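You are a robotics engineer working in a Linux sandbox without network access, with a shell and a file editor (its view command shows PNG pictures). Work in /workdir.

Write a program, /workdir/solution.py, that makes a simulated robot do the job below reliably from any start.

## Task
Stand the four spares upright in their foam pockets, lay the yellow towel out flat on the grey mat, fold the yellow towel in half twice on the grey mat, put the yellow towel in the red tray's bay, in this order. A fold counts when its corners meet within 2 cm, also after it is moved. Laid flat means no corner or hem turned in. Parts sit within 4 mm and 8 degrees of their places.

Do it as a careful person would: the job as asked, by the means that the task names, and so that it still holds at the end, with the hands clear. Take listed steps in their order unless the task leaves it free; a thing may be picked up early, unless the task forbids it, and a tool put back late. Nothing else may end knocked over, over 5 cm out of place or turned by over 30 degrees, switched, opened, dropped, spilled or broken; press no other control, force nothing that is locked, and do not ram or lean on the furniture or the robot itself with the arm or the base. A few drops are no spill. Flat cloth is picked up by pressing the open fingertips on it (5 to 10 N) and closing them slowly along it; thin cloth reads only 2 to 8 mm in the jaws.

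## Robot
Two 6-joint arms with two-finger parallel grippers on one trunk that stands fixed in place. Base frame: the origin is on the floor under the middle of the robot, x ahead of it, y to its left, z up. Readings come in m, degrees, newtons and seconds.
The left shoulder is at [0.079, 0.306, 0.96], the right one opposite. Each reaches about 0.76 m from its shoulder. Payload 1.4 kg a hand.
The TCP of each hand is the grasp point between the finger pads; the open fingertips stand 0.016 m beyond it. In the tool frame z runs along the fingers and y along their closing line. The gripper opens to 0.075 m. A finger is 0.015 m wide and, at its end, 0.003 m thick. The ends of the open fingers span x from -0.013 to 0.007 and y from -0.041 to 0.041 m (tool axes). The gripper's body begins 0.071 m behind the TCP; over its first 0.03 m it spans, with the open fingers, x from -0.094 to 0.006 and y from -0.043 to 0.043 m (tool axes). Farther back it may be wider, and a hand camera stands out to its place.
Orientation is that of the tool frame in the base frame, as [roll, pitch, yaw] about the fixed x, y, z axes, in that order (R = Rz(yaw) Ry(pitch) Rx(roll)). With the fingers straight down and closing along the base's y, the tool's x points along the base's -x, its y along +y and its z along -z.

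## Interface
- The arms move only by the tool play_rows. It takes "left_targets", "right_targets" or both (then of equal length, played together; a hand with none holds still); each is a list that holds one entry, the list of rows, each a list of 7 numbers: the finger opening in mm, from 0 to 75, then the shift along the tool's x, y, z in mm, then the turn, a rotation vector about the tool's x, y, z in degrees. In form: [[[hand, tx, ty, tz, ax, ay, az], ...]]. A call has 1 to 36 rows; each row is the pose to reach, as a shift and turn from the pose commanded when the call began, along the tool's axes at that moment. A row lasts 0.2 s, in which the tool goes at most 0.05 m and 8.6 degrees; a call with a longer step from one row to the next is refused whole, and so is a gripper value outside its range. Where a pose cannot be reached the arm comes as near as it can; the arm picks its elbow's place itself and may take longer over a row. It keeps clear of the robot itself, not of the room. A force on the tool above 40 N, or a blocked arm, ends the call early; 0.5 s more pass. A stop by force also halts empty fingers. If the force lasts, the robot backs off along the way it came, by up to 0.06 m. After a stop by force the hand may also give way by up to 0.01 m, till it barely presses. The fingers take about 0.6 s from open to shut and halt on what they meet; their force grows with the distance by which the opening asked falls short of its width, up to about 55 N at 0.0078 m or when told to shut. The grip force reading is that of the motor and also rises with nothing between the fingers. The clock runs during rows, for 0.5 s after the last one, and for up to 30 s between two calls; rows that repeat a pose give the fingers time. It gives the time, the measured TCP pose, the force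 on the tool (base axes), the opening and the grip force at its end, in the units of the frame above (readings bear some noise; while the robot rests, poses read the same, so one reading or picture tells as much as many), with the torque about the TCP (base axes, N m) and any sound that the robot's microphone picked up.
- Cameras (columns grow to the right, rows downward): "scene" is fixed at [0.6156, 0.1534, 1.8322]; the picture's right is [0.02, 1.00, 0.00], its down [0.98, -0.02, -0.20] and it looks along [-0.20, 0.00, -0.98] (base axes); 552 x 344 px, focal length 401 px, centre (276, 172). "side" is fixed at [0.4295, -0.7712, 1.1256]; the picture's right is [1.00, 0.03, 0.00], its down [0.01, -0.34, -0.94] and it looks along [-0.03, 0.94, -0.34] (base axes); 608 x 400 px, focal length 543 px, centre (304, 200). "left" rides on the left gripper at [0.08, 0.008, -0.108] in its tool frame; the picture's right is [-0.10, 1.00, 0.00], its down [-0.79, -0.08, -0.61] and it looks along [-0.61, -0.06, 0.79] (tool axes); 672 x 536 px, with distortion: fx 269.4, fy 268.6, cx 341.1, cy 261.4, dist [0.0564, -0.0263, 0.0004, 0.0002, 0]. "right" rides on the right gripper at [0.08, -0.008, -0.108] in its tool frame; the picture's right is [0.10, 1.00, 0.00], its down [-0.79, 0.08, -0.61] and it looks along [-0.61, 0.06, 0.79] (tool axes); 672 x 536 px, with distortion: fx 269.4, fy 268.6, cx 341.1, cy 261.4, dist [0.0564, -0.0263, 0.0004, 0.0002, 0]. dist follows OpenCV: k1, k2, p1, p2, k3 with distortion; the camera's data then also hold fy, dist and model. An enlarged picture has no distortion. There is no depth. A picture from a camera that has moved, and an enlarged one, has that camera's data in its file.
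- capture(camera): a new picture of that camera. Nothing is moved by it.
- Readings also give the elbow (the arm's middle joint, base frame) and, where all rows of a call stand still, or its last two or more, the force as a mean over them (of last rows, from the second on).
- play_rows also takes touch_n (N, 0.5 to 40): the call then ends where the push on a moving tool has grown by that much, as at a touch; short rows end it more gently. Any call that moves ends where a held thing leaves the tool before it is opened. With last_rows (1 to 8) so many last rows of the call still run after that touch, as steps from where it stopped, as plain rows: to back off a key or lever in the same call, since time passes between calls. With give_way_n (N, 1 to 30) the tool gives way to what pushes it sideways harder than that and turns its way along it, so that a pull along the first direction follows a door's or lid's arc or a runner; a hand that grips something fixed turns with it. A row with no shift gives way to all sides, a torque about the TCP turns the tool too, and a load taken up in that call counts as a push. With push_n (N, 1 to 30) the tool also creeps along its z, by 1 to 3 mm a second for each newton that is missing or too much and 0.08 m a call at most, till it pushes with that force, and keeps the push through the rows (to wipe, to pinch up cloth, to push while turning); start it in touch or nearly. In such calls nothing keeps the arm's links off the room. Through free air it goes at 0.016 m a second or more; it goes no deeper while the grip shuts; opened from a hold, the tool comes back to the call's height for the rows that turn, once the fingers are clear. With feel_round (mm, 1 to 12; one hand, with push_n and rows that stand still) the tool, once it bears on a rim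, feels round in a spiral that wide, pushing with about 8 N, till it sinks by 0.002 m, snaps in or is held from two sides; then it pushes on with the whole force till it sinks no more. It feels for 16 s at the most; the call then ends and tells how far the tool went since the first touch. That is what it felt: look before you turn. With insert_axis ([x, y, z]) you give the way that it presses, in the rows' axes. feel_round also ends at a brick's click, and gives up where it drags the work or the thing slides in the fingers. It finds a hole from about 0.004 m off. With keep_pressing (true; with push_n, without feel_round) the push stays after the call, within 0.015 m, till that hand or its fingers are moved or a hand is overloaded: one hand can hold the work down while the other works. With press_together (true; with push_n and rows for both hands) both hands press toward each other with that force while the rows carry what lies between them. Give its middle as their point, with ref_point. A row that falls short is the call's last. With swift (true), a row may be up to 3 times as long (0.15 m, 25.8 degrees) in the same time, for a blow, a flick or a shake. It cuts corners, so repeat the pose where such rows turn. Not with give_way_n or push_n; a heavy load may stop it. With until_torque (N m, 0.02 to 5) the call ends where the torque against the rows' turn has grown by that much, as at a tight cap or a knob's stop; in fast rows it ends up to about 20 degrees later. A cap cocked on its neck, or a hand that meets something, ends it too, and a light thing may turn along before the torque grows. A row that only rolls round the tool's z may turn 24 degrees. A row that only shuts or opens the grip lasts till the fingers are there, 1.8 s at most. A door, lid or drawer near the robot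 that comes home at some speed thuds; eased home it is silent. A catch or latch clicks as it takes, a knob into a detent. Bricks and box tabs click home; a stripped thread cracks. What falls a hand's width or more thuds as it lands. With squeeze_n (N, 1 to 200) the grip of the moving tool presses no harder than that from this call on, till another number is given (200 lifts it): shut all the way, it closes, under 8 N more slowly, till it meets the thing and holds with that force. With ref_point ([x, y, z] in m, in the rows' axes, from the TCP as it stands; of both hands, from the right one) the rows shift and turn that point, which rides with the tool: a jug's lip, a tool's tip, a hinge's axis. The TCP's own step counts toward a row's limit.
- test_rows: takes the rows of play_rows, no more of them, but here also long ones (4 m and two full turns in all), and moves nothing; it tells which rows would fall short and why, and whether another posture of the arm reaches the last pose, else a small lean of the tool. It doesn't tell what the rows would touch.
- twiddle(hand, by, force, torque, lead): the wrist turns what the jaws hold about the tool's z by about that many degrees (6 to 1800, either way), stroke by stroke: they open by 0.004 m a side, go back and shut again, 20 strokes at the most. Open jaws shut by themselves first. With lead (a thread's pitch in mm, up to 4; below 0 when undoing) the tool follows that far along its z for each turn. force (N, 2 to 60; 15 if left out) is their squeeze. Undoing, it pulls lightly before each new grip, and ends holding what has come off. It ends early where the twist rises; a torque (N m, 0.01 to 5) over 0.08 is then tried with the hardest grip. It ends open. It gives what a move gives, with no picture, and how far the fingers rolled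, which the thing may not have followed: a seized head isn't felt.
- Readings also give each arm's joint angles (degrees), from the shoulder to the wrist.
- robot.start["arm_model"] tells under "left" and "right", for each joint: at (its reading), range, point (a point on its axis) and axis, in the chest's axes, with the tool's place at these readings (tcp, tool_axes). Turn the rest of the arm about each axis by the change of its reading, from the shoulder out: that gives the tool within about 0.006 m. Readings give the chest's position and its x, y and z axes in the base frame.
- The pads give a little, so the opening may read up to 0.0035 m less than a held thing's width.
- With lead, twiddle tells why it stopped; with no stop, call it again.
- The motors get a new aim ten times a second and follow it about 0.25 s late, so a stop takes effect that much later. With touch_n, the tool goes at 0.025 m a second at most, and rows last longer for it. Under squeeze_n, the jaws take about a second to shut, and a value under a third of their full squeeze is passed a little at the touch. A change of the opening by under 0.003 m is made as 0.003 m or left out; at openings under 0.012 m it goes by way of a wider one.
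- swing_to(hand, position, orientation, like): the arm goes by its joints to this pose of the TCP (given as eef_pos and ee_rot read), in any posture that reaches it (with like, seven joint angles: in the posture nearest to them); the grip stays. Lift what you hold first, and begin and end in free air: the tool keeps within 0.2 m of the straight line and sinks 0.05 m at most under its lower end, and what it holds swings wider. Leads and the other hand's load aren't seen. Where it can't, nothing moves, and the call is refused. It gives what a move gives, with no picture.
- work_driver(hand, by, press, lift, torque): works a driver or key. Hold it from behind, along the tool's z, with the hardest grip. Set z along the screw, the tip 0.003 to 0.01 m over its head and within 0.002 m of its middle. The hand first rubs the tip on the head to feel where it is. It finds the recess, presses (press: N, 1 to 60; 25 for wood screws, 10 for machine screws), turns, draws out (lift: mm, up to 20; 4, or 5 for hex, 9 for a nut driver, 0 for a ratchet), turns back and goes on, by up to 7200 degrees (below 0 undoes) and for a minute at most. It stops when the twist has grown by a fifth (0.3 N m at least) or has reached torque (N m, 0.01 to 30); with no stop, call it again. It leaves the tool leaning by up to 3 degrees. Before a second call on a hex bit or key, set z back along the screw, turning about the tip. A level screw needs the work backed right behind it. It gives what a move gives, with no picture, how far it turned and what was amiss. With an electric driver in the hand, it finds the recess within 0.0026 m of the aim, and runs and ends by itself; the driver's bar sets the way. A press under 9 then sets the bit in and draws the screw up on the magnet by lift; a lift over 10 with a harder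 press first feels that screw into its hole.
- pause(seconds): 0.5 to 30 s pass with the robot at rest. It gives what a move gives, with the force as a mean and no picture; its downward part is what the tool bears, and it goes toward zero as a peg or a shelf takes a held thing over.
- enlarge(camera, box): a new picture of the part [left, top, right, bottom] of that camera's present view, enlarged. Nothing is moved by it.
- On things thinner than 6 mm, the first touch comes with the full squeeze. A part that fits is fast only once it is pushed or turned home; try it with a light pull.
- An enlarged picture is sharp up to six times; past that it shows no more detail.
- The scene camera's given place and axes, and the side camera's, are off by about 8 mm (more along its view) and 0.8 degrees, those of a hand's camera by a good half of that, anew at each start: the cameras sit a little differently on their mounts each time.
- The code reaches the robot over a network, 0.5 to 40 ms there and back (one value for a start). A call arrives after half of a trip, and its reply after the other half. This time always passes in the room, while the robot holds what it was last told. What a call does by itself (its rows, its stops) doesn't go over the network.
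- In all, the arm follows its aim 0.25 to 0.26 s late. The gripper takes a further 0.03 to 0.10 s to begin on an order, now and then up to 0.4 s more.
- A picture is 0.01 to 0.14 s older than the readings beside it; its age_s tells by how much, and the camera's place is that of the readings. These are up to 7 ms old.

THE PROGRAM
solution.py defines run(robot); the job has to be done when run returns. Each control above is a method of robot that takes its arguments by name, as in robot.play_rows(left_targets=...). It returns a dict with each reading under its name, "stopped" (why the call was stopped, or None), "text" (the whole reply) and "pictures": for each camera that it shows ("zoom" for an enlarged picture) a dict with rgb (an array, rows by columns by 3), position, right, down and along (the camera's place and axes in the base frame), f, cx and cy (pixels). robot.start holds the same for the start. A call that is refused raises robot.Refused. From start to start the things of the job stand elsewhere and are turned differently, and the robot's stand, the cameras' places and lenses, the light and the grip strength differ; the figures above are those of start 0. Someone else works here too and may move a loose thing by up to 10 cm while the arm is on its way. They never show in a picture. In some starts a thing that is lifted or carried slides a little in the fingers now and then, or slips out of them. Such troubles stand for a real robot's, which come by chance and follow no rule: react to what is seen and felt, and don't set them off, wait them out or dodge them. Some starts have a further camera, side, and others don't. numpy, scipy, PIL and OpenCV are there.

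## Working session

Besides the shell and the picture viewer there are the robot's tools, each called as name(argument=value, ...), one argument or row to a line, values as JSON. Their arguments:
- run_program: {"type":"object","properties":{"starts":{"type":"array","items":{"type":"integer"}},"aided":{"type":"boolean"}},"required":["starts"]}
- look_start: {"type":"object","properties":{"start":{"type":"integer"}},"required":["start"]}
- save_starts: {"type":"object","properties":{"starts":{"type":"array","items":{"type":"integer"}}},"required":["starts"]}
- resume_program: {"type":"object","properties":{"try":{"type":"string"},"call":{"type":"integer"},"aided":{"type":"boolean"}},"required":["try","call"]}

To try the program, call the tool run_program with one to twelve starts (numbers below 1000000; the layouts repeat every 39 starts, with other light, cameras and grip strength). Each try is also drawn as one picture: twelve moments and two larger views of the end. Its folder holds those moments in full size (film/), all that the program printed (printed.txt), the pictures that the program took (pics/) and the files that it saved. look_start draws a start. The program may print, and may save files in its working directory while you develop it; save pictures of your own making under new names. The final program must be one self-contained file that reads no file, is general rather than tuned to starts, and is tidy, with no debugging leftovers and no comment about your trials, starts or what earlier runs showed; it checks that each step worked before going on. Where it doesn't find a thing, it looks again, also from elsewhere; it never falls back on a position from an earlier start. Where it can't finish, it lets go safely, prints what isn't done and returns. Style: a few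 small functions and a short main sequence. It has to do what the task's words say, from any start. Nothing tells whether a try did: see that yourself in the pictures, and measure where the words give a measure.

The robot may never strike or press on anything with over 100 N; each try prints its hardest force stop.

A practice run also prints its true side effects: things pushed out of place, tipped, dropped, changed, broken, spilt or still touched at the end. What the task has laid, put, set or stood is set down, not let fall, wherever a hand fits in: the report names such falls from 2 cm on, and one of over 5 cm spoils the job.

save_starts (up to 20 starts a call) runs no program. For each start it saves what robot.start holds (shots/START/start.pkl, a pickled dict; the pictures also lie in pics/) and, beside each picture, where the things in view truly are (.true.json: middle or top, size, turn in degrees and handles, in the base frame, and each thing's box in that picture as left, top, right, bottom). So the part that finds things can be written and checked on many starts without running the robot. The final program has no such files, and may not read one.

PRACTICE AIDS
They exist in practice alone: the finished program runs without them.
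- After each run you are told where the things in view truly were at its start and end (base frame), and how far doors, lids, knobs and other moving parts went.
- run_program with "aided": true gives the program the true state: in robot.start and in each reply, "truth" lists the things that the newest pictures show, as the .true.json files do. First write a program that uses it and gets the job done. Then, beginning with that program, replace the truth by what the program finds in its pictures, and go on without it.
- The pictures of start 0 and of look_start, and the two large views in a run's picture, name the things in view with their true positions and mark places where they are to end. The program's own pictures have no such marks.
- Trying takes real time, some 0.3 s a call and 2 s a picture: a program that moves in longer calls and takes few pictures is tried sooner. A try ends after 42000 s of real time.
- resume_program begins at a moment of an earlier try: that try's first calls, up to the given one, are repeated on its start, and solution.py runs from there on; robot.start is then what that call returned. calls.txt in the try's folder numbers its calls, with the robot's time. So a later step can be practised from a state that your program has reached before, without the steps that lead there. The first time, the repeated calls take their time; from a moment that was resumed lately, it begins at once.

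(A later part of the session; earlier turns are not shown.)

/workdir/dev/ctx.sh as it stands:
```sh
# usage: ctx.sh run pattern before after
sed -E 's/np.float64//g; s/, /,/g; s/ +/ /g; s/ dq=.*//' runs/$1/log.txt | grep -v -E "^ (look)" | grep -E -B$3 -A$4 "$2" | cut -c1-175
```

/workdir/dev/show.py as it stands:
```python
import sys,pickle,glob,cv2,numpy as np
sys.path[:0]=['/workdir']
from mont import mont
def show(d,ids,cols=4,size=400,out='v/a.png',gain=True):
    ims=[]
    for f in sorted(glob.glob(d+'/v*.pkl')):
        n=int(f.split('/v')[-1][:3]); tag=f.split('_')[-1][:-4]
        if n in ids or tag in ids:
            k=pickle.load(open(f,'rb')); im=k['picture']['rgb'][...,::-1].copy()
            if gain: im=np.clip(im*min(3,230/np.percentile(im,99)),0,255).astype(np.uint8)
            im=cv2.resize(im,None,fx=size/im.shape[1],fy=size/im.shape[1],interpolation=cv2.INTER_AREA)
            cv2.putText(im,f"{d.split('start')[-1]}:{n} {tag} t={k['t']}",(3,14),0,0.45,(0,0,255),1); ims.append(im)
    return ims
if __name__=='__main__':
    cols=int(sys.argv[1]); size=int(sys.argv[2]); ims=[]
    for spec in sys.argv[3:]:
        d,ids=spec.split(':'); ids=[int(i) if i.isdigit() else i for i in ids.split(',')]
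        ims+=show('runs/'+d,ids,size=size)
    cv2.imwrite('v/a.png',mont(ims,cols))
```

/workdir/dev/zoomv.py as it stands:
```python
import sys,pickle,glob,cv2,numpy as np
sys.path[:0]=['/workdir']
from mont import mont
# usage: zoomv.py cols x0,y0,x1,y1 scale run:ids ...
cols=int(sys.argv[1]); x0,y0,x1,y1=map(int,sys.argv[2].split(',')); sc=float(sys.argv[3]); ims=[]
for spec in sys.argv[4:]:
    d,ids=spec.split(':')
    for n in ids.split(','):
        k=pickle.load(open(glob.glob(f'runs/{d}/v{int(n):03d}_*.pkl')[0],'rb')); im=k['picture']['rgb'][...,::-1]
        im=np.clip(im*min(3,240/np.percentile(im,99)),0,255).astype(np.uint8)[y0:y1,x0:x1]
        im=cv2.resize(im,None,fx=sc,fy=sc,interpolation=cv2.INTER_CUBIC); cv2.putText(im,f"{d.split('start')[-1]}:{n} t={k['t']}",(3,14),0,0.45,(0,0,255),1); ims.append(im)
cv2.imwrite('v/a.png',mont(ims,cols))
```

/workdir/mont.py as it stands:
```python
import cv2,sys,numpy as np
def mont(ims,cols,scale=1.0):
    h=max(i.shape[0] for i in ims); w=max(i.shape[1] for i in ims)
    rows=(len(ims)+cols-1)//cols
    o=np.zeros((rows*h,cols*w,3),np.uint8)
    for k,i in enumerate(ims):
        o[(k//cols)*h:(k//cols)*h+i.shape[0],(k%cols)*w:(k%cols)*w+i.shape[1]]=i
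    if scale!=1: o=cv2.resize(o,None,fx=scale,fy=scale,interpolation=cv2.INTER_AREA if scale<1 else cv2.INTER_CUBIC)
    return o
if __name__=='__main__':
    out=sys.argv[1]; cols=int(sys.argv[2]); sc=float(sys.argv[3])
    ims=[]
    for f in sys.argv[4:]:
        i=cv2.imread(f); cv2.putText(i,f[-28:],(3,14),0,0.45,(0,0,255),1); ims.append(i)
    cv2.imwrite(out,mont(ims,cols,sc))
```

```bash
cd /workdir; grep -v "^   look" runs/022_start16/log.txt | cut -c1-230 | sed 's/np.float64//g'; python dev/show.py 3 520 022_start16:64,65,66,67,68,69,70,71,72,73,74
```

```text
WALL Wed Dec 30 23:09:06 2026 {'probe': True, 'loose': -0.002, 'inset': 0.022, 'camera': -1, 'tab': 0.056, 'scoop': 0.45, 'stops': (0.052, 0.042, 0.03, 0), 'press': 8.0, 'drag': 4.0, 'goal': 0.01, 'lean': 0.45}
   view 62 zoom
TOWEL 62 219.7 box [191. 141.] at [-55. -85.] yaw -1.0 area 0.254 TRUE [[-136, -14, 19], [-151, -18, 14], [-149, -26, 9], [-144, -15, 6]] open 0.27 d01,12,23,30,02,13=[16, 8, 12, 8, 18, 8]
   t=223.4 right p=[0.369  0.0066 0.7621] e=[-1.2  2.2  2.1] r=[ 0.1 -0.   0.1] tilt=0 F=[0.6 1.1 1.1] w=0.0 g=39.4 dq=[ 0.3 -0.1 -0.3  0.3 -0.1  0.2]
   t=225.1 right p=[0.3696 0.0051 0.7362] e=[-0.7  0.7  1.2] r=[-0.  -0.   0.3] tilt=0 F=[0.4 2.1 4.9] w=0.0 g=39.8 dq=[ 0.2 -0.1 -0.   0.2  0.  -0.2]
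   t=226.1 right p=[0.3698 0.0046 0.7357] e=[-0.4  0.2  0.7] r=[0.  0.  0.6] tilt=0 F=[-1.8 -0.1  6.8] w=0.0 g=40.0 dq=[ 0.1 -0.1  0.   0.1 -0.  -0.5]
   t=227.0 right p=[0.3696 0.0046 0.7353] e=[-0.6  0.2  0.3] r=[-0.   0.   0.1] tilt=0 F=[-1.7 -1.4  8. ] w=0.0 g=39.2 dq=[ 0.1 -0.1  0.1  0.  -0.   0. ]
   t=228.0 right p=[0.3697 0.0044 0.7346] e=[-0.6  0.  -0.4] r=[-0.1  0.1 -0. ] tilt=0 F=[-4.6 -2.  10. ] w=0.0 g=39.6 dq=[ 0.   0.1 -0.1  0.1 -0.   0.1]
PROBE mat [(1.5, (0.7), (6.8)), (4, (0.3), (8.0)), (8, (-0.4), (10.0))]
   t=229.8 right p=[0.3717 0.005  0.7697] e=[2.1 0.6 0.1] r=[-0.  -0.1 -0.3] tilt=0 F=[-1.3  0.2 -2.2] w=0.0 g=40.0 dq=[-0.1  0.4 -0.8  0.3  0.1  0.2]
   t=232.1 right p=[0.4008 0.095  0.7725] e=[-0.9  1.1  0.5] r=[ 0.2 -0.3 -0.1] tilt=8 F=[-4.9 -5.3  0.3] w=0.0 g=40.1 dq=[ 0.2 -0.9  1.7 -1.1  0.1  0.3]
   t=233.9 right p=[0.4036 0.0992 0.7522] e=[1.8 5.3 5.2] r=[ 1.2 -0.6  0.4] tilt=8 F=[-5.7 -5.6  1.8] w=0.0 g=39.9 dq=[ 0.1 -0.8  0.5 -0.9 -0.4 -0.3]
   t=234.8 right p=[0.4208 0.1168 0.7687] e=[19.1 22.9 21.7] r=[ 5.4 -4.5  0.2] tilt=13 F=[-1.9 -0.6  7.1] w=0.0 g=40.4 dq=[ 0.  -1.2 -2.6 -3.2 -0.2 -0.1]
   t=235.8 right p=[0.408  0.1035 0.7486] e=[6.3 9.7 1.6] r=[ 2.1 -1.5 -0.1] tilt=8 F=[-13.2 -15.7  12.4] w=0.0 g=40.2 dq=[ 0.1 -0.2 -0.1 -2.3 -0.2  0.2]
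   t=236.7 right p=[0.4063 0.1022 0.7453] e=[ 4.6  8.3 -1.7] r=[ 1.8 -1.  -0.3] tilt=8 F=[-6.  -4.9 13.8] w=0.0 g=39.8 dq=[ 0.1 -0.3  0.9 -2.7 -0.4  0.5]
PROBE stack [(1.5, (33.7), (7.1)), (4, (13.6), (12.4)), (8, (10.3), (13.8))]
   t=238.3 right p=[0.4079 0.1025 0.7804] e=[1.7 0.3 0.1] r=[-0.1 -0.4  0. ] tilt=10 F=[ 4.2  5.3 -1. ] w=0.0 g=39.8 dq=[ 0.   0.3 -0.6  0.1  0.3 -0.1]
pinch 0.1 [ 0.     14.7489] 0.06514652422459376
   t=242.1 right p=[0.302  0.1635 0.8097] e=[-1.2  4.9  6.4] r=[1.3 0.3 0.5] tilt=15 F=[ 0.3 -1.4  0.7] w=0.0648 g=0.1 dq=[ 0.1 -0.8 -0.  -0.4 -0.8 -0.3]
   view 63 right
   hem -1.0 0.52
   t=243.5 right p=[0.3013 0.1571 0.7642] e=[-0.8 -1.5 -4.1] r=[-0.1  0.3 -0.2] tilt=14 F=[0.8 0.4 1. ] w=0.0648 g=0.2 dq=[-0.1 -0.1  1.  -0.7 -0.2  0.2]
   t=245.1 right p=[0.2999 0.1555 0.7456] e=[-2.2 -3.   2.3] r=[-0.8 -0.1 -0.5] tilt=15 F=[-1.8 -5.5  2.5] w=0.0648 g=0.0 dq=[ 0.2  0.  -0.4  1.3  0.4  0.6]
   t=246.4 right p=[0.2973 0.1571 0.7427] e=[-4.8 -1.5  0.9] r=[-0.6  0.5  0.4] tilt=14 F=[ 0.1  2.7 15.2] w=0.0644 g=0.0 dq=[ 0.4 -0.2  0.2  0.7 -0.3 -0.1]
   view 64 right
GLANCE pressed 246.4 [[-135, -13, 21], [-150, -17, 15], [-149, -26, 9], [-144, -15, 7]] {}
   t=247.9 right p=[0.3037 0.1579 0.7424] e=[-4.8 -0.6  2.3] r=[-0.7  0.5  0.5] tilt=14 F=[-7.6 -5.4 11.3] w=0.0511 g=1.2 dq=[ 0.4  0.4 -1.2  1.7 -0.2 -0.1]
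TIPS 0.0511 [((1.3), (1.1)), ((50.8), (13.7))]
   view 65 right
GLANCE closing 247.9 [[-140, -12, 23], [-150, -17, 15], [-148, -26, 9], [-148, -14, 5]] {}
   t=249.2 right p=[0.3156 0.1573 0.7412] e=[ 2.3 -1.   2.4] r=[-0.4 -0.7  0. ] tilt=15 F=[-7.1 -6.3  9.8] w=0.0422 g=0.9 dq=[ 0.   0.  -0.4  0.4  0.8 -0.1]
TIPS 0.0422 [((17.7), (0.6)), ((58.4), (11.9))]
   view 66 right
GLANCE closing 249.2 [[-128, -14, 30], [-133, -17, 15], [-131, -25, 9], [-130, -18, 3]] {}
   t=250.6 right p=[0.3313 0.1557 0.7435] e=[11.8 -2.6  5. ] r=[-0.4 -2.  -0.4] tilt=21 F=[0.5 6.7 7. ] w=0.0296 g=2.0 dq=[-0.7  0.1 -0.8  0.1  1.9 -0.6]
TIPS 0.0296 [((39.9), (3.1)), ((67.5), (13.9))]
   view 67 right
GLANCE closing 250.6 [[-108, -15, 42], [-110, -18, 21], [-112, -26, 11], [-111, -19, 7]] {}
   t=252.9 right p=[0.3383 0.1569 0.7493] e=[ 7.4 -1.1  7.2] r=[-0.4 -1.8  0.2] tilt=28 F=[-3.3 -1.8 10.1] w=0.0096 g=57.8 dq=[-0.2 -0.5 -0.  -0.1  1.7 -0.8]
   grip 253.6 [(0.0096, 57.2)] None
TIPS 0.0096 [((56.6), (12.0)), ((65.1), (16.5))]
   view 68 right
GLANCE closing 253.6 [[-100, -18, 49], [-94, -20, 28], [-93, -29, 20], [-89, -23, 16]] {'right': ([-88, -42, 14], 0.0096)}
   t=255.5 right p=[0.3436 0.159  0.7778] e=[-0.8  2.2  3.9] r=[0.  0.1 0.4] tilt=26 F=[-1.2 -0.5 -1.8] w=0.0092 g=56.6 dq=[ 0.1  0.3 -1.5  1.2 -0.1 -0.2]
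   view 69 right
GLANCE up 255.5 [[-97, -16, 74], [-92, -17, 53], [-91, -27, 45], [-87, -20, 42]] {'right': ([-85, -40, 40], 0.0092)}
   t=258.8 right p=[0.4315 0.1514 0.9753] e=[-2.7 -3.7 -2.6] r=[-0.7  0.8 -0.5] tilt=33 F=[-1.4 -0.7 -3.7] w=0.0089 g=53.5 dq=[-0.  -0.3  0.7  0.6  0.1  0.5]
   t=262.1 right p=[ 0.568  -0.0766  0.9774] e=[-1.5  0.9  1.4] r=[ 0.9  0.3 -0.5] tilt=24 F=[-6.6 -2.6 -3.8] w=0.0089 g=53.3 dq=[-0.1 -0.3  0.   0.1 -0.6  0.8]
   view 70 right
GLANCE hanging 262.1 [[122, -257, 285], [126, -255, 264], [128, -262, 255], [129, -255, 250]] {'right': ([138, -271, 245], 0.0089)}
   t=266.9 right p=[ 0.4138 -0.0823  0.757 ] e=[ 2.3 -3.5  6.9] r=[-1.2 -0.5 -0. ] tilt=26 F=[-2.  -1.3  6.3] w=0.0085 g=51.3 dq=[-0.1 -0.7 -0.4  1.5  1.1 -0.5]
   view 71 right
GLANCE placed 266.9 [[-26, -258, 58], [-20, -260, 39], [-18, -269, 30], [-15, -263, 25]] {'right': ([-10, -279, 25], 0.0085)}
   grip 268.0 [(0.0215, 0.2)] None
   t=270.1 right p=[ 0.371  -0.0795  0.8078] e=[0.2 0.8 1. ] r=[ 0.5 -0.1 -0.3] tilt=26 F=[ 2.6  1.9 -1.2] w=0.0215 g=0.0 dq=[-0.1 -0.2  0.  -0.1 -0.2  0.3]
   view 72 right
GLANCE left 270.1 [[-82, -267, 20], [-85, -272, 15], [-82, -278, 10], [-64, -276, 7]] {}
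   t=275.6 right p=[ 0.2711 -0.3561  0.9789] e=[-1.5  0.5 -1.1] r=[0.3 0.5 0.5] tilt=1 F=[-2.9  1.3 -2.6] w=0.0215 g=0.1 dq=[ 0.   0.2  0.2  0.2 -0.1 -0.5]
   view 73 zoom
TOWEL 73 275.6 box [199. 141.] at [  26. -316.] yaw 12.6 area 0.246 TRUE [[-82, -267, 20], [-85, -272, 15], [-82, -278, 10], [-64, -276, 7]] open 0.25 d01,12,23,30,02,13=[5, 8, 18, 20, 11, 22]
folded? [-2.7  4.6] 0.893
STOW outside -0.009960205550816156
END 275.6 Wed Dec 30 23:16:22 2026
```

View /workdir/v/a.png

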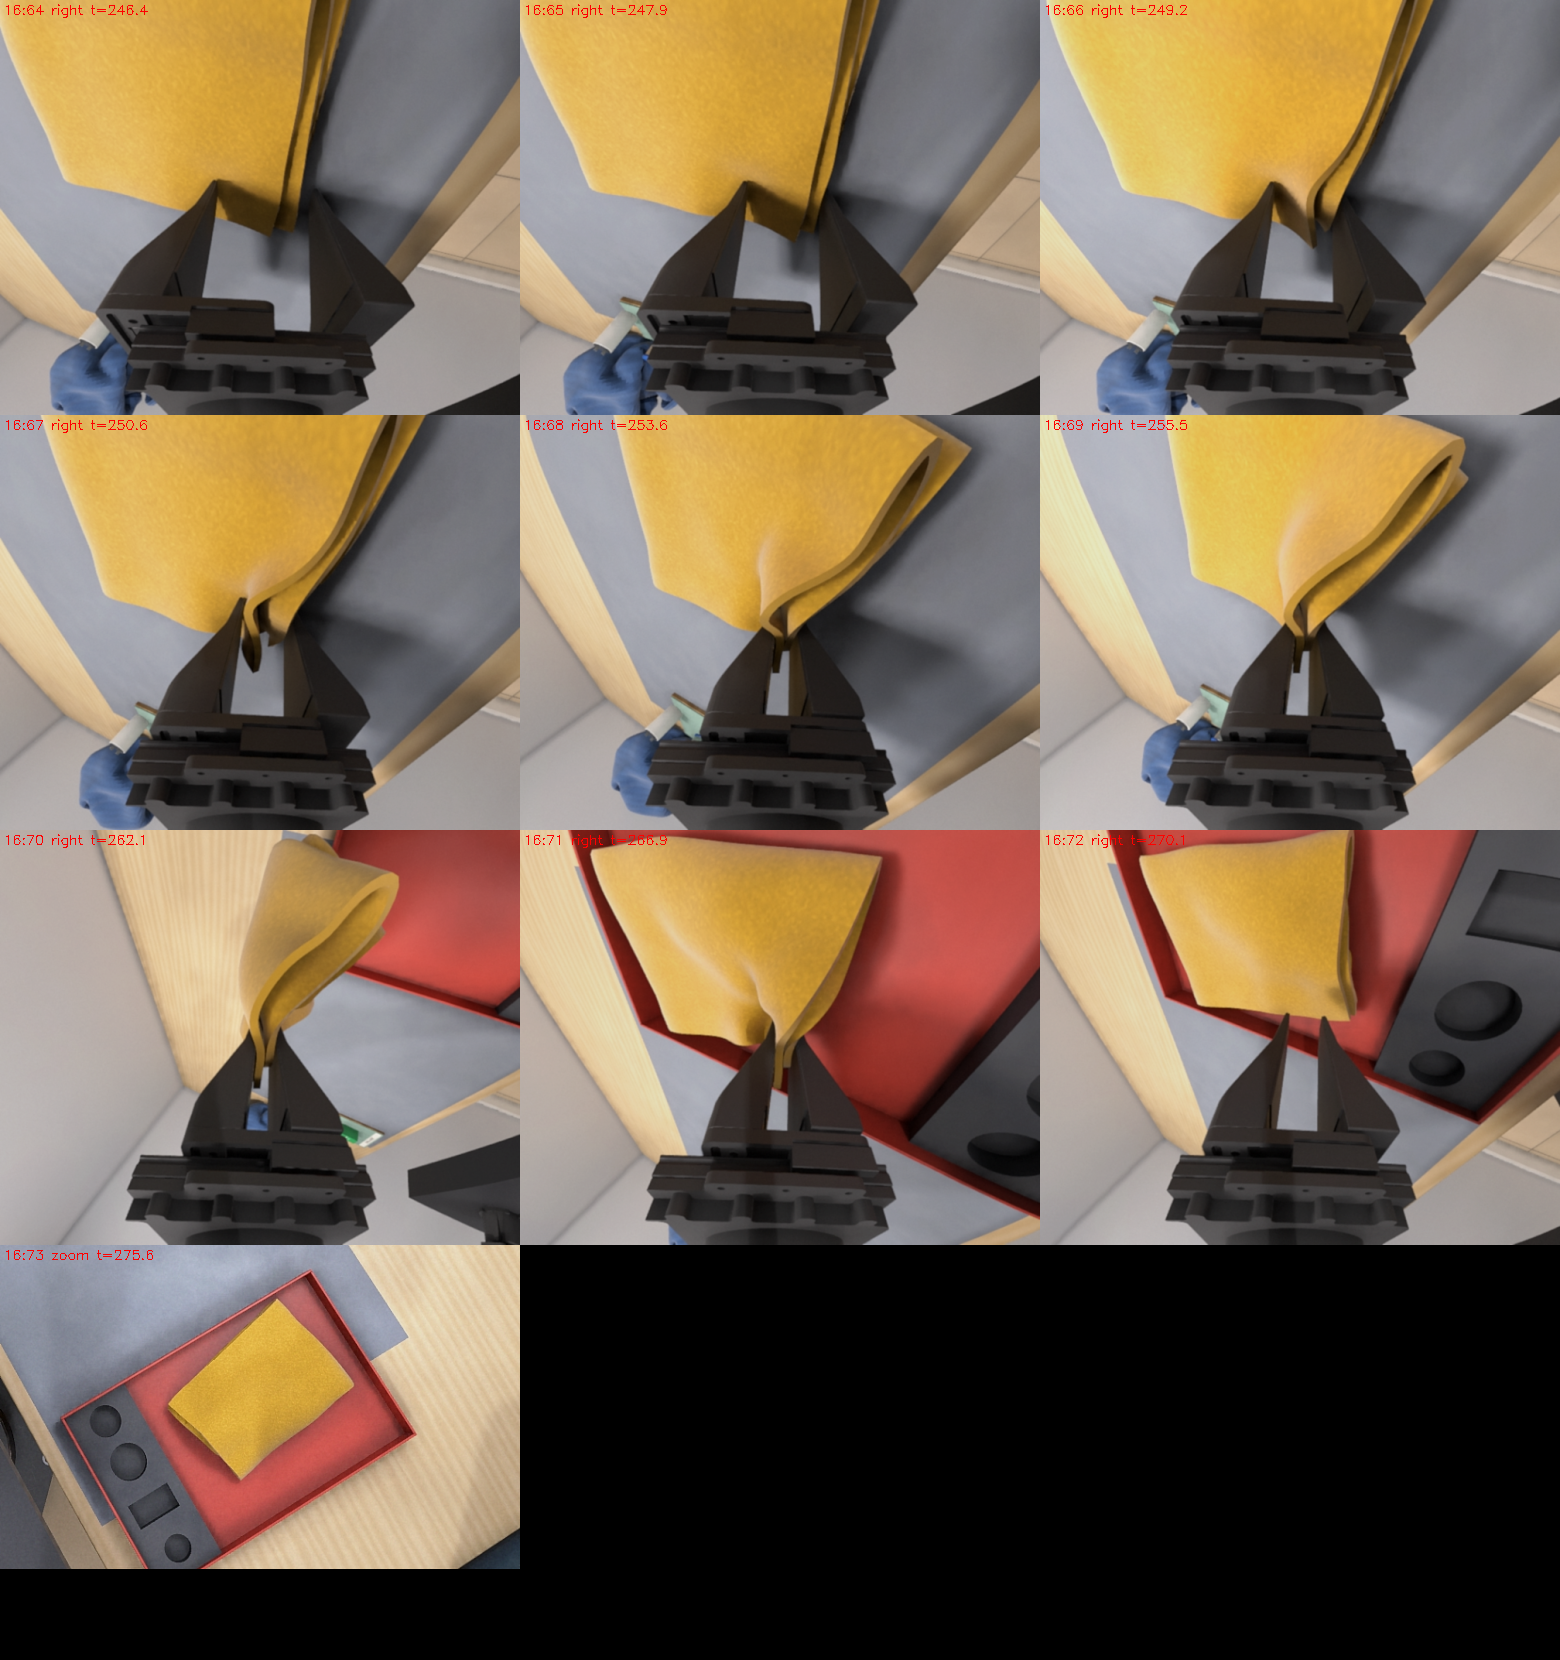

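```bash
cd /workdir; python dev/zoomv.py 3 240,190,440,390 2.6 022_start16:66,67,68,69,70,71; python dev/fl2.py 2>&1 | tail -5; cat dev/fl2.py
```

```text
import sys,re,ast,numpy as np,itertools
for d in sys.argv[1:]:
    print('==',d); on=False
    for l in open(f'runs/{d}/log.txt'):
        if l.startswith('STEP'):
            on='spread' not in l; print(' ',l.strip()) if on else None
        elif on and l.startswith(('GLANCE','TOWEL')):
            m=re.search(r'\[\[.*?\]\]',l)
            if not m: continue
            C=np.array(ast.literal_eval(m.group(0))); D=sorted(round(float(np.linalg.norm(C[i]-C[j]))) for i,j in itertools.combinations(range(4),2))
            tag=' '.join(l.split()[:3]) if l.startswith('GL') else ' '.join(l.split()[:3])+' '+l[l.index('box'):l.index('at')]
            print('    ',tag.ljust(40),m.group(0).replace(' ','').ljust(64),D[:2] if D[-1]>150 else D[-1],l[m.end():].strip()[:60] if l.startswith('GL') else '')
        elif on and l.startswith(('STOW w','TROUBLE','   beneath','pinch','STOP','   hem','   lean')): print('    ',l.strip()[:110])
```

View /workdir/v/a.png

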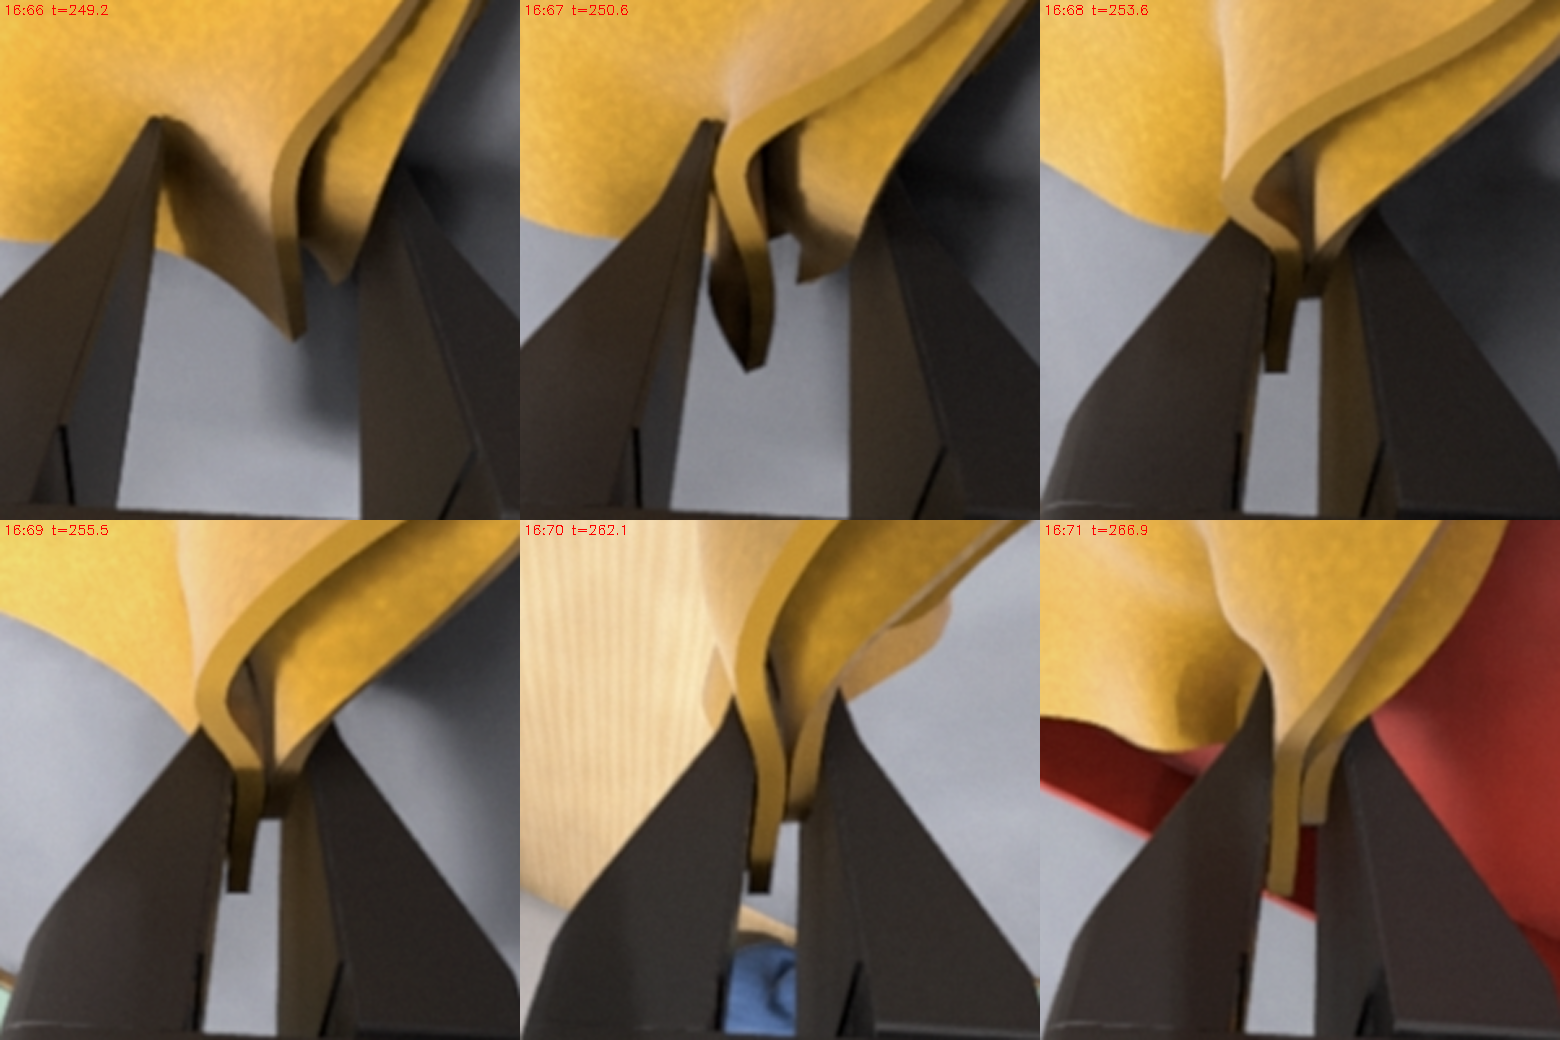

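```bash
cd /workdir; python dev/fl2.py $(cd runs; ls -d 018_* 017_*) | awk '/^==/{print} /STEP stow/{f=1} /^==/{f=0} f{print}' | cut -c1-190 | head -120; grep -n "def stow" -A32 dev/src_018/k_folds.py | cut -c1-200
```

```text
== 017_start0
== 017_start1
== 017_start10
== 017_start16
== 017_start19
== 017_start2
== 017_start22
== 017_start3
== 017_start4
== 017_start6
== 017_start7
== 017_start9
== 018_start0
== 018_start1
  STEP stow 204.2
     pinch right [-96, 42, 0] [0.0583 0.9983 0.    ] 0.2 True 0.036 pitch 0 lean 29
     hem 5.0 0.4
     GLANCE closed 216.2                      [[-17,226,4],[-32,229,10],[-20,225,12],[-18,208,26]]             30 {'right': ([-89, 72, 8], 0.0178)}
     STOW w 0.0178 {'at3': 0.0, 'tab3': 0.036, 'lean3': 0.2, 'goal3': 0.015}
     GLANCE hanging 226.9                     [[132,-358,45],[134,-350,59],[138,-347,66],[164,-369,93]]        59 {'right': ([117, -329, 226], 0.0098)}
     GLANCE placed 231.1                      [[123,-367,7],[117,-361,13],[124,-359,18],[102,-386,25]]         36 {'right': ([-40, -332, 26], 0.0095)}
     TOWEL 55 242.8 box [198. 165.]           [[108,-371,7],[103,-365,13],[110,-364,18],[86,-390,25]]          36 
  STEP smooth 242.8
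     GLANCE pressed 250.8                     [[108,-371,7],[103,-365,12],[110,-364,18],[83,-384,6]]           36 {'right': ([84, -393, 8], 0.0)}
     TOWEL 58 256.3 box [199. 161.]           [[108,-371,7],[103,-364,13],[109,-364,18],[85,-390,19]]          35 
     GLANCE rest 259.9                        [[108,-371,7],[103,-364,13],[109,-364,18],[85,-390,19]]          35 {}
== 018_start13
== 018_start14
== 018_start16
  STEP stow 207.6
     pinch right [-47, 38, 0] [0.054  0.9985 0.    ] 0.34 True 0.036 pitch 8 lean 29
     hem 0.5 0.49
     GLANCE closed 221.1                      [[32,209,22],[29,226,15],[19,226,9],[31,225,6]]                  25 {'right': ([-38, 66, 12], 0.0089)}
     STOW w 0.0085 {'at3': 0.0, 'tab3': 0.036, 'lean3': 0.2, 'goal3': 0.015}
     GLANCE hanging 231.6                     [[134,-377,79],[137,-354,42],[125,-362,40],[120,-367,39]]        44 {'right': ([118, -327, 233], 0.0081)}
     GLANCE placed 235.8                      [[106,-385,20],[127,-360,19],[121,-367,11],[112,-373,8]]         33 {'right': ([-51, -331, 24], 0.0081)}
     TOWEL 57 243.2 box [204. 150.]           [[106,-385,20],[127,-361,19],[121,-367,11],[112,-374,8]]         32 
  STEP smooth 243.2
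     GLANCE pressed 251.4                     [[122,-404,24],[143,-379,21],[139,-385,13],[130,-390,6]]         33 {'right': ([99, -377, 15], 0.0)}
     TOWEL 60 256.8 box [207. 153.]           [[124,-404,19],[145,-378,19],[139,-385,11],[130,-390,7]]         33 
     GLANCE rest 260.5                        [[124,-404,19],[145,-378,19],[139,-385,11],[130,-390,7]]         33 {}
== 018_start17
  STEP stow 284.6
     pinch right [-120, 39, 0] [0.0489 0.9988 0.    ] 0.1 True 0.036 pitch 0 lean 23
     hem 9.0 0.32
     GLANCE closed 297.9                      [[-46,221,5],[-56,217,10],[-52,220,16],[-45,198,16]]             26 {'right': ([-115, 71, 10], 0.009)}
     STOW w 0.0084 {'at3': 0.0, 'tab3': 0.036, 'lean3': 0.2, 'goal3': 0.015}
     GLANCE hanging 308.7                     [[113,-374,53],[123,-359,62],[147,-347,64],[142,-382,100]]       56 {'right': ([119, -325, 232], 0.0078)}
     GLANCE placed 313.2                      [[106,-388,8],[107,-371,15],[117,-359,19],[93,-393,14]]          42 {'right': ([-45, -329, 29], 0.0078)}
     TOWEL 63 320.3 box [205. 146.]           [[105,-388,8],[107,-371,15],[117,-359,19],[90,-394,14]]          44 
  STEP smooth 320.3
     GLANCE pressed 328.6                     [[136,-410,9],[137,-393,17],[146,-381,22],[121,-418,17]]         45 {'right': ([98, -379, 19], 0.0)}
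== 018_start19
  STEP stow 287.6
     pinch right [-21, 37, 0] [0.1003 0.995  0.    ] 0.1 True 0.036 pitch 0 lean 23
     hem 0.0 0.5
     GLANCE closed 299.7                      [[70,189,25],[63,220,15],[57,223,9],[69,219,3]]                  40 {'right': ([-17, 62, 11], 0.0084)}
     STOW w 0.008 {'at3': 0.0, 'tab3': 0.036, 'lean3': 0.2, 'goal3': 0.015}
     GLANCE hanging 310.5                     [[116,-403,94],[119,-374,44],[106,-392,43],[78,-405,49]]         59 {'right': ([109, -337, 229], 0.0076)}
     GLANCE placed 314.6                      [[77,-409,18],[120,-376,18],[111,-395,13],[97,-416,7]]           54 {'right': ([-59, -336, 25], 0.0076)}
     TOWEL 60 321.8 box [211. 145.]           [[79,-410,18],[122,-376,18],[112,-395,13],[98,-416,7]]           55 
  STEP smooth 321.8
     GLANCE pressed 330.3                     [[79,-418,7],[123,-378,18],[114,-397,12],[100,-418,7]]           60 {'right': ([82, -413, 12], 0.0)}
     TOWEL 63 336.2 box [212. 151.]           [[78,-420,15],[123,-378,18],[113,-397,13],[99,-417,7]]           62 
     GLANCE rest 339.9                        [[78,-420,15],[123,-378,18],[113,-397,13],[99,-417,7]]           62 {}
== 018_start2
  STEP stow 257.0
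     pinch right [-106, 22, 0] [0.0473 0.9989 0.    ] 0.76 True 0.036 pitch 32 lean 29
     hem 2.5 0.45
     GLANCE closed 271.0                      [[-7,171,10],[-26,212,16],[-41,212,10],[-27,211,8]]              53 {'right': ([-97, 53, 15], 0.0054)}
     STOW w 0.005 {'at3': 0.0, 'tab3': 0.036, 'lean3': 0.2, 'goal3': 0.015}
     GLANCE hanging 281.0                     [[130,-378,107],[157,-245,38],[128,-248,26],[132,-306,49]]       [32, 63] {'right': ([111, -328, 217], 0.005)}
     GLANCE placed 285.4                      [[75,-394,7],[148,-268,21],[123,-245,15],[95,-325,19]]           [34, 73] {'right': ([-61, -335, 25], 0.005)}
     TOWEL 60 292.7 box [230. 158.]           [[-77,-450,3],[-14,-350,7],[-44,-332,7],[-53,-413,12]]           123 
  STEP smooth 292.7
     GLANCE pressed 300.8                     [[-57,-468,2],[2,-394,7],[-20,-381,7],[-23,-438,33]]             95 {'right': ([-96, -492, 16], 0.0)}
     TOWEL 63 305.8 box [221. 174.]           [[-58,-468,4],[6,-388,7],[-18,-376,7],[-23,-437,30]]             102 
     GLANCE rest 309.4                        [[-58,-468,4],[6,-388,7],[-18,-376,7],[-23,-437,30]]             102 {}
== 018_start4
== 018_start6
  STEP stow 247.9
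     pinch right [-54, 39, 0] [0.0389 0.9992 0.    ] 0.48 True 0.036 pitch 16 lean 29
     hem 1.5 0.47
     GLANCE closed 261.1                      [[34,202,19],[25,225,15],[18,226,8],[26,224,3]]                  31 {'right': ([-46, 69, 14], 0.0039)}
     STOW w 0.0039 {'at3': 0.0, 'tab3': 0.036, 'lean3': 0.2, 'goal3': 0.015}
     GLANCE hanging 271.7                     [[121,-375,75],[129,-248,20],[115,-262,7],[120,-325,16]]         139 {'right': ([116, -329, 229], 0.0036)}
     GLANCE placed 276.0                      [[90,-377,7],[147,-244,23],[133,-257,7],[124,-322,11]]           146 {'right': ([-49, -329, 26], 0.0036)}
     TOWEL 57 287.9 box [218. 191.]           [[11,-385,7],[117,-286,22],[107,-290,7],[65,-351,11]]            146 
  STEP smooth 287.9
     GLANCE pressed 296.8                     [[23,-407,7],[134,-315,22],[124,-318,7],[77,-377,8]]             145 {'right': ([45, -341, 19], 0.0)}
     TOWEL 58 301.9 box [215. 188.]           [[24,-406,7],[135,-313,21],[125,-318,7],[77,-376,11]]            145 
     GLANCE rest 305.5                        [[24,-406,7],[135,-313,21],[125,-318,7],[77,-376,11]]            145 {}
== 018_start7
  STEP stow 341.0
     pinch right [-130, 13, 0] [-0.0128  0.9999  0.    ] 0.48 True 0.036 pitch 16 lean 29
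     hem 1.0 0.48
     GLANCE closed 353.9                      [[-63,186,24],[-66,199,13],[-77,198,9],[-64,200,6]]              24 {'right': ([-125, 41, 12], 0.0075)}
     STOW w 0.0071 {'at3': 0.0, 'tab3': 0.036, 'lean3': 0.2, 'goal3': 0.015}
     GLANCE hanging 364.3                     [[158,-356,90],[150,-313,53],[147,-326,51],[141,-337,46]]        57 {'right': ([119, -326, 246], 0.0071)}
     GLANCE placed 368.8                      [[107,-379,21],[138,-337,8],[122,-343,13],[120,-352,12]]         54 {'right': ([-50, -332, 26], 0.0065)}
     TOWEL 67 376.0 box [209. 163.]           [[108,-379,21],[138,-337,8],[123,-343,13],[120,-352,12]]         53 
  STEP smooth 376.0
     GLANCE pressed 384.7                     [[138,-402,21],[151,-352,7],[146,-360,15],[150,-371,13]]         54 {'right': ([107, -370, 21], 0.0)}
     TOWEL 70 390.6 box [208. 167.]           [[134,-404,21],[150,-355,7],[144,-364,15],[146,-374,12]]         53 
     GLANCE rest 394.2                        [[134,-404,21],[150,-355,7],[144,-364,15],[146,-374,12]]         53 {}
== 018_start9
  STEP stow 251.8
     pinch right [-11, 19, 0] [0.0015 1.     0.    ] 0.1 True 0.036 pitch 0 lean 23
     hem 2.5 0.45
     GLANCE closed 263.7                      [[70,167,10],[53,205,16],[44,207,9],[52,204,4]]                  48 {'right': ([-12, 46, 11], 0.0083)}
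     STOW w 0.008 {'at3': 0.0, 'tab3': 0.036, 'lean3': 0.2, 'goal3': 0.015}
     GLANCE hanging 274.5                     [[104,-411,96],[121,-377,42],[109,-385,41],[100,-401,44]]        66 {'right': ([114, -328, 226], 0.0077)}
     GLANCE placed 278.7                      [[81,-419,7],[114,-382,18],[105,-387,12],[95,-404,9]]            51 {'right': ([-39, -330, 27], 0.0077)}
     TOWEL 59 285.8 box [206. 156.]           [[78,-419,7],[113,-381,18],[104,-386,12],[94,-403,10]]           53 
  STEP smooth 285.8
     GLANCE pressed 294.2                     [[100,-439,7],[136,-406,19],[128,-411,13],[116,-428,10]]         50 {'right': ([99, -373, 17], 0.0)}
     TOWEL 62 299.5 box [209. 152.]           [[100,-439,7],[137,-407,18],[128,-411,12],[116,-428,10]]         50 
     GLANCE rest 303.1                        [[100,-439,7],[137,-407,18],[128,-411,12],[116,-428,10]]         50 {}
84:def stow(rig, outline, bay=None):
85-    """Takes the folded towel by its spine, and lays it in the bay with its loose hems at the far end."""
86-    box, bay = outline.box(), bay or rig.bench.bay
87-    inward, length = box.axes[:, 1], box.size[1] - 0.6 * P["tab3"]
88-    hem = outline.nearest(box.point(P["at3"], -box.size[1] / 2))
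89-    pinch = Pinch(rig, "right", hem, inward, -X, 4, P["tab3"], steady=True, scoop=P["scoop"])
90-    take(rig, pinch)
91-    note("STOW w", rig.arm["right"].width, {k: v for k, v in P.items() if k.endswith("3")})  #dbg
92-    held, R = pinch.hem + 0.6 * pinch.tab * inward, leaning(hand_down(pinch.closing), inward, P["lean3"])
93-    lifting = ((0.3, 0.5), (0.6, 0.9), (0.7, 1.25))
94-    carry(rig, {"right": [(held + length * (ahead * inward + up * Z), R) for ahead, up in lifting]}, step=0.025)
95-    along = bay.axes[:, 0]
96-    R, goal = aligned(inward, along) @ R, bay.point(P["goal3"] - length / 2, -P["at3"])
97-    carry(rig, {"right": (goal + length * (P["laying"][0][0] * along + 1.3 * Z), R)}, step=0.025)
98-    if LOOKS: rig.look("right"); glance(rig, "hanging")  #dbg
99-    carry(rig, {"right": [(goal + length * (ahead * along + up * Z), R) for ahead, up in P["laying"]]}, step=0.02)
100-    if LOOKS: rig.look("right"); glance(rig, "placed")  #dbg
101-    let_go(rig, {"right": -0.3 * along})
```

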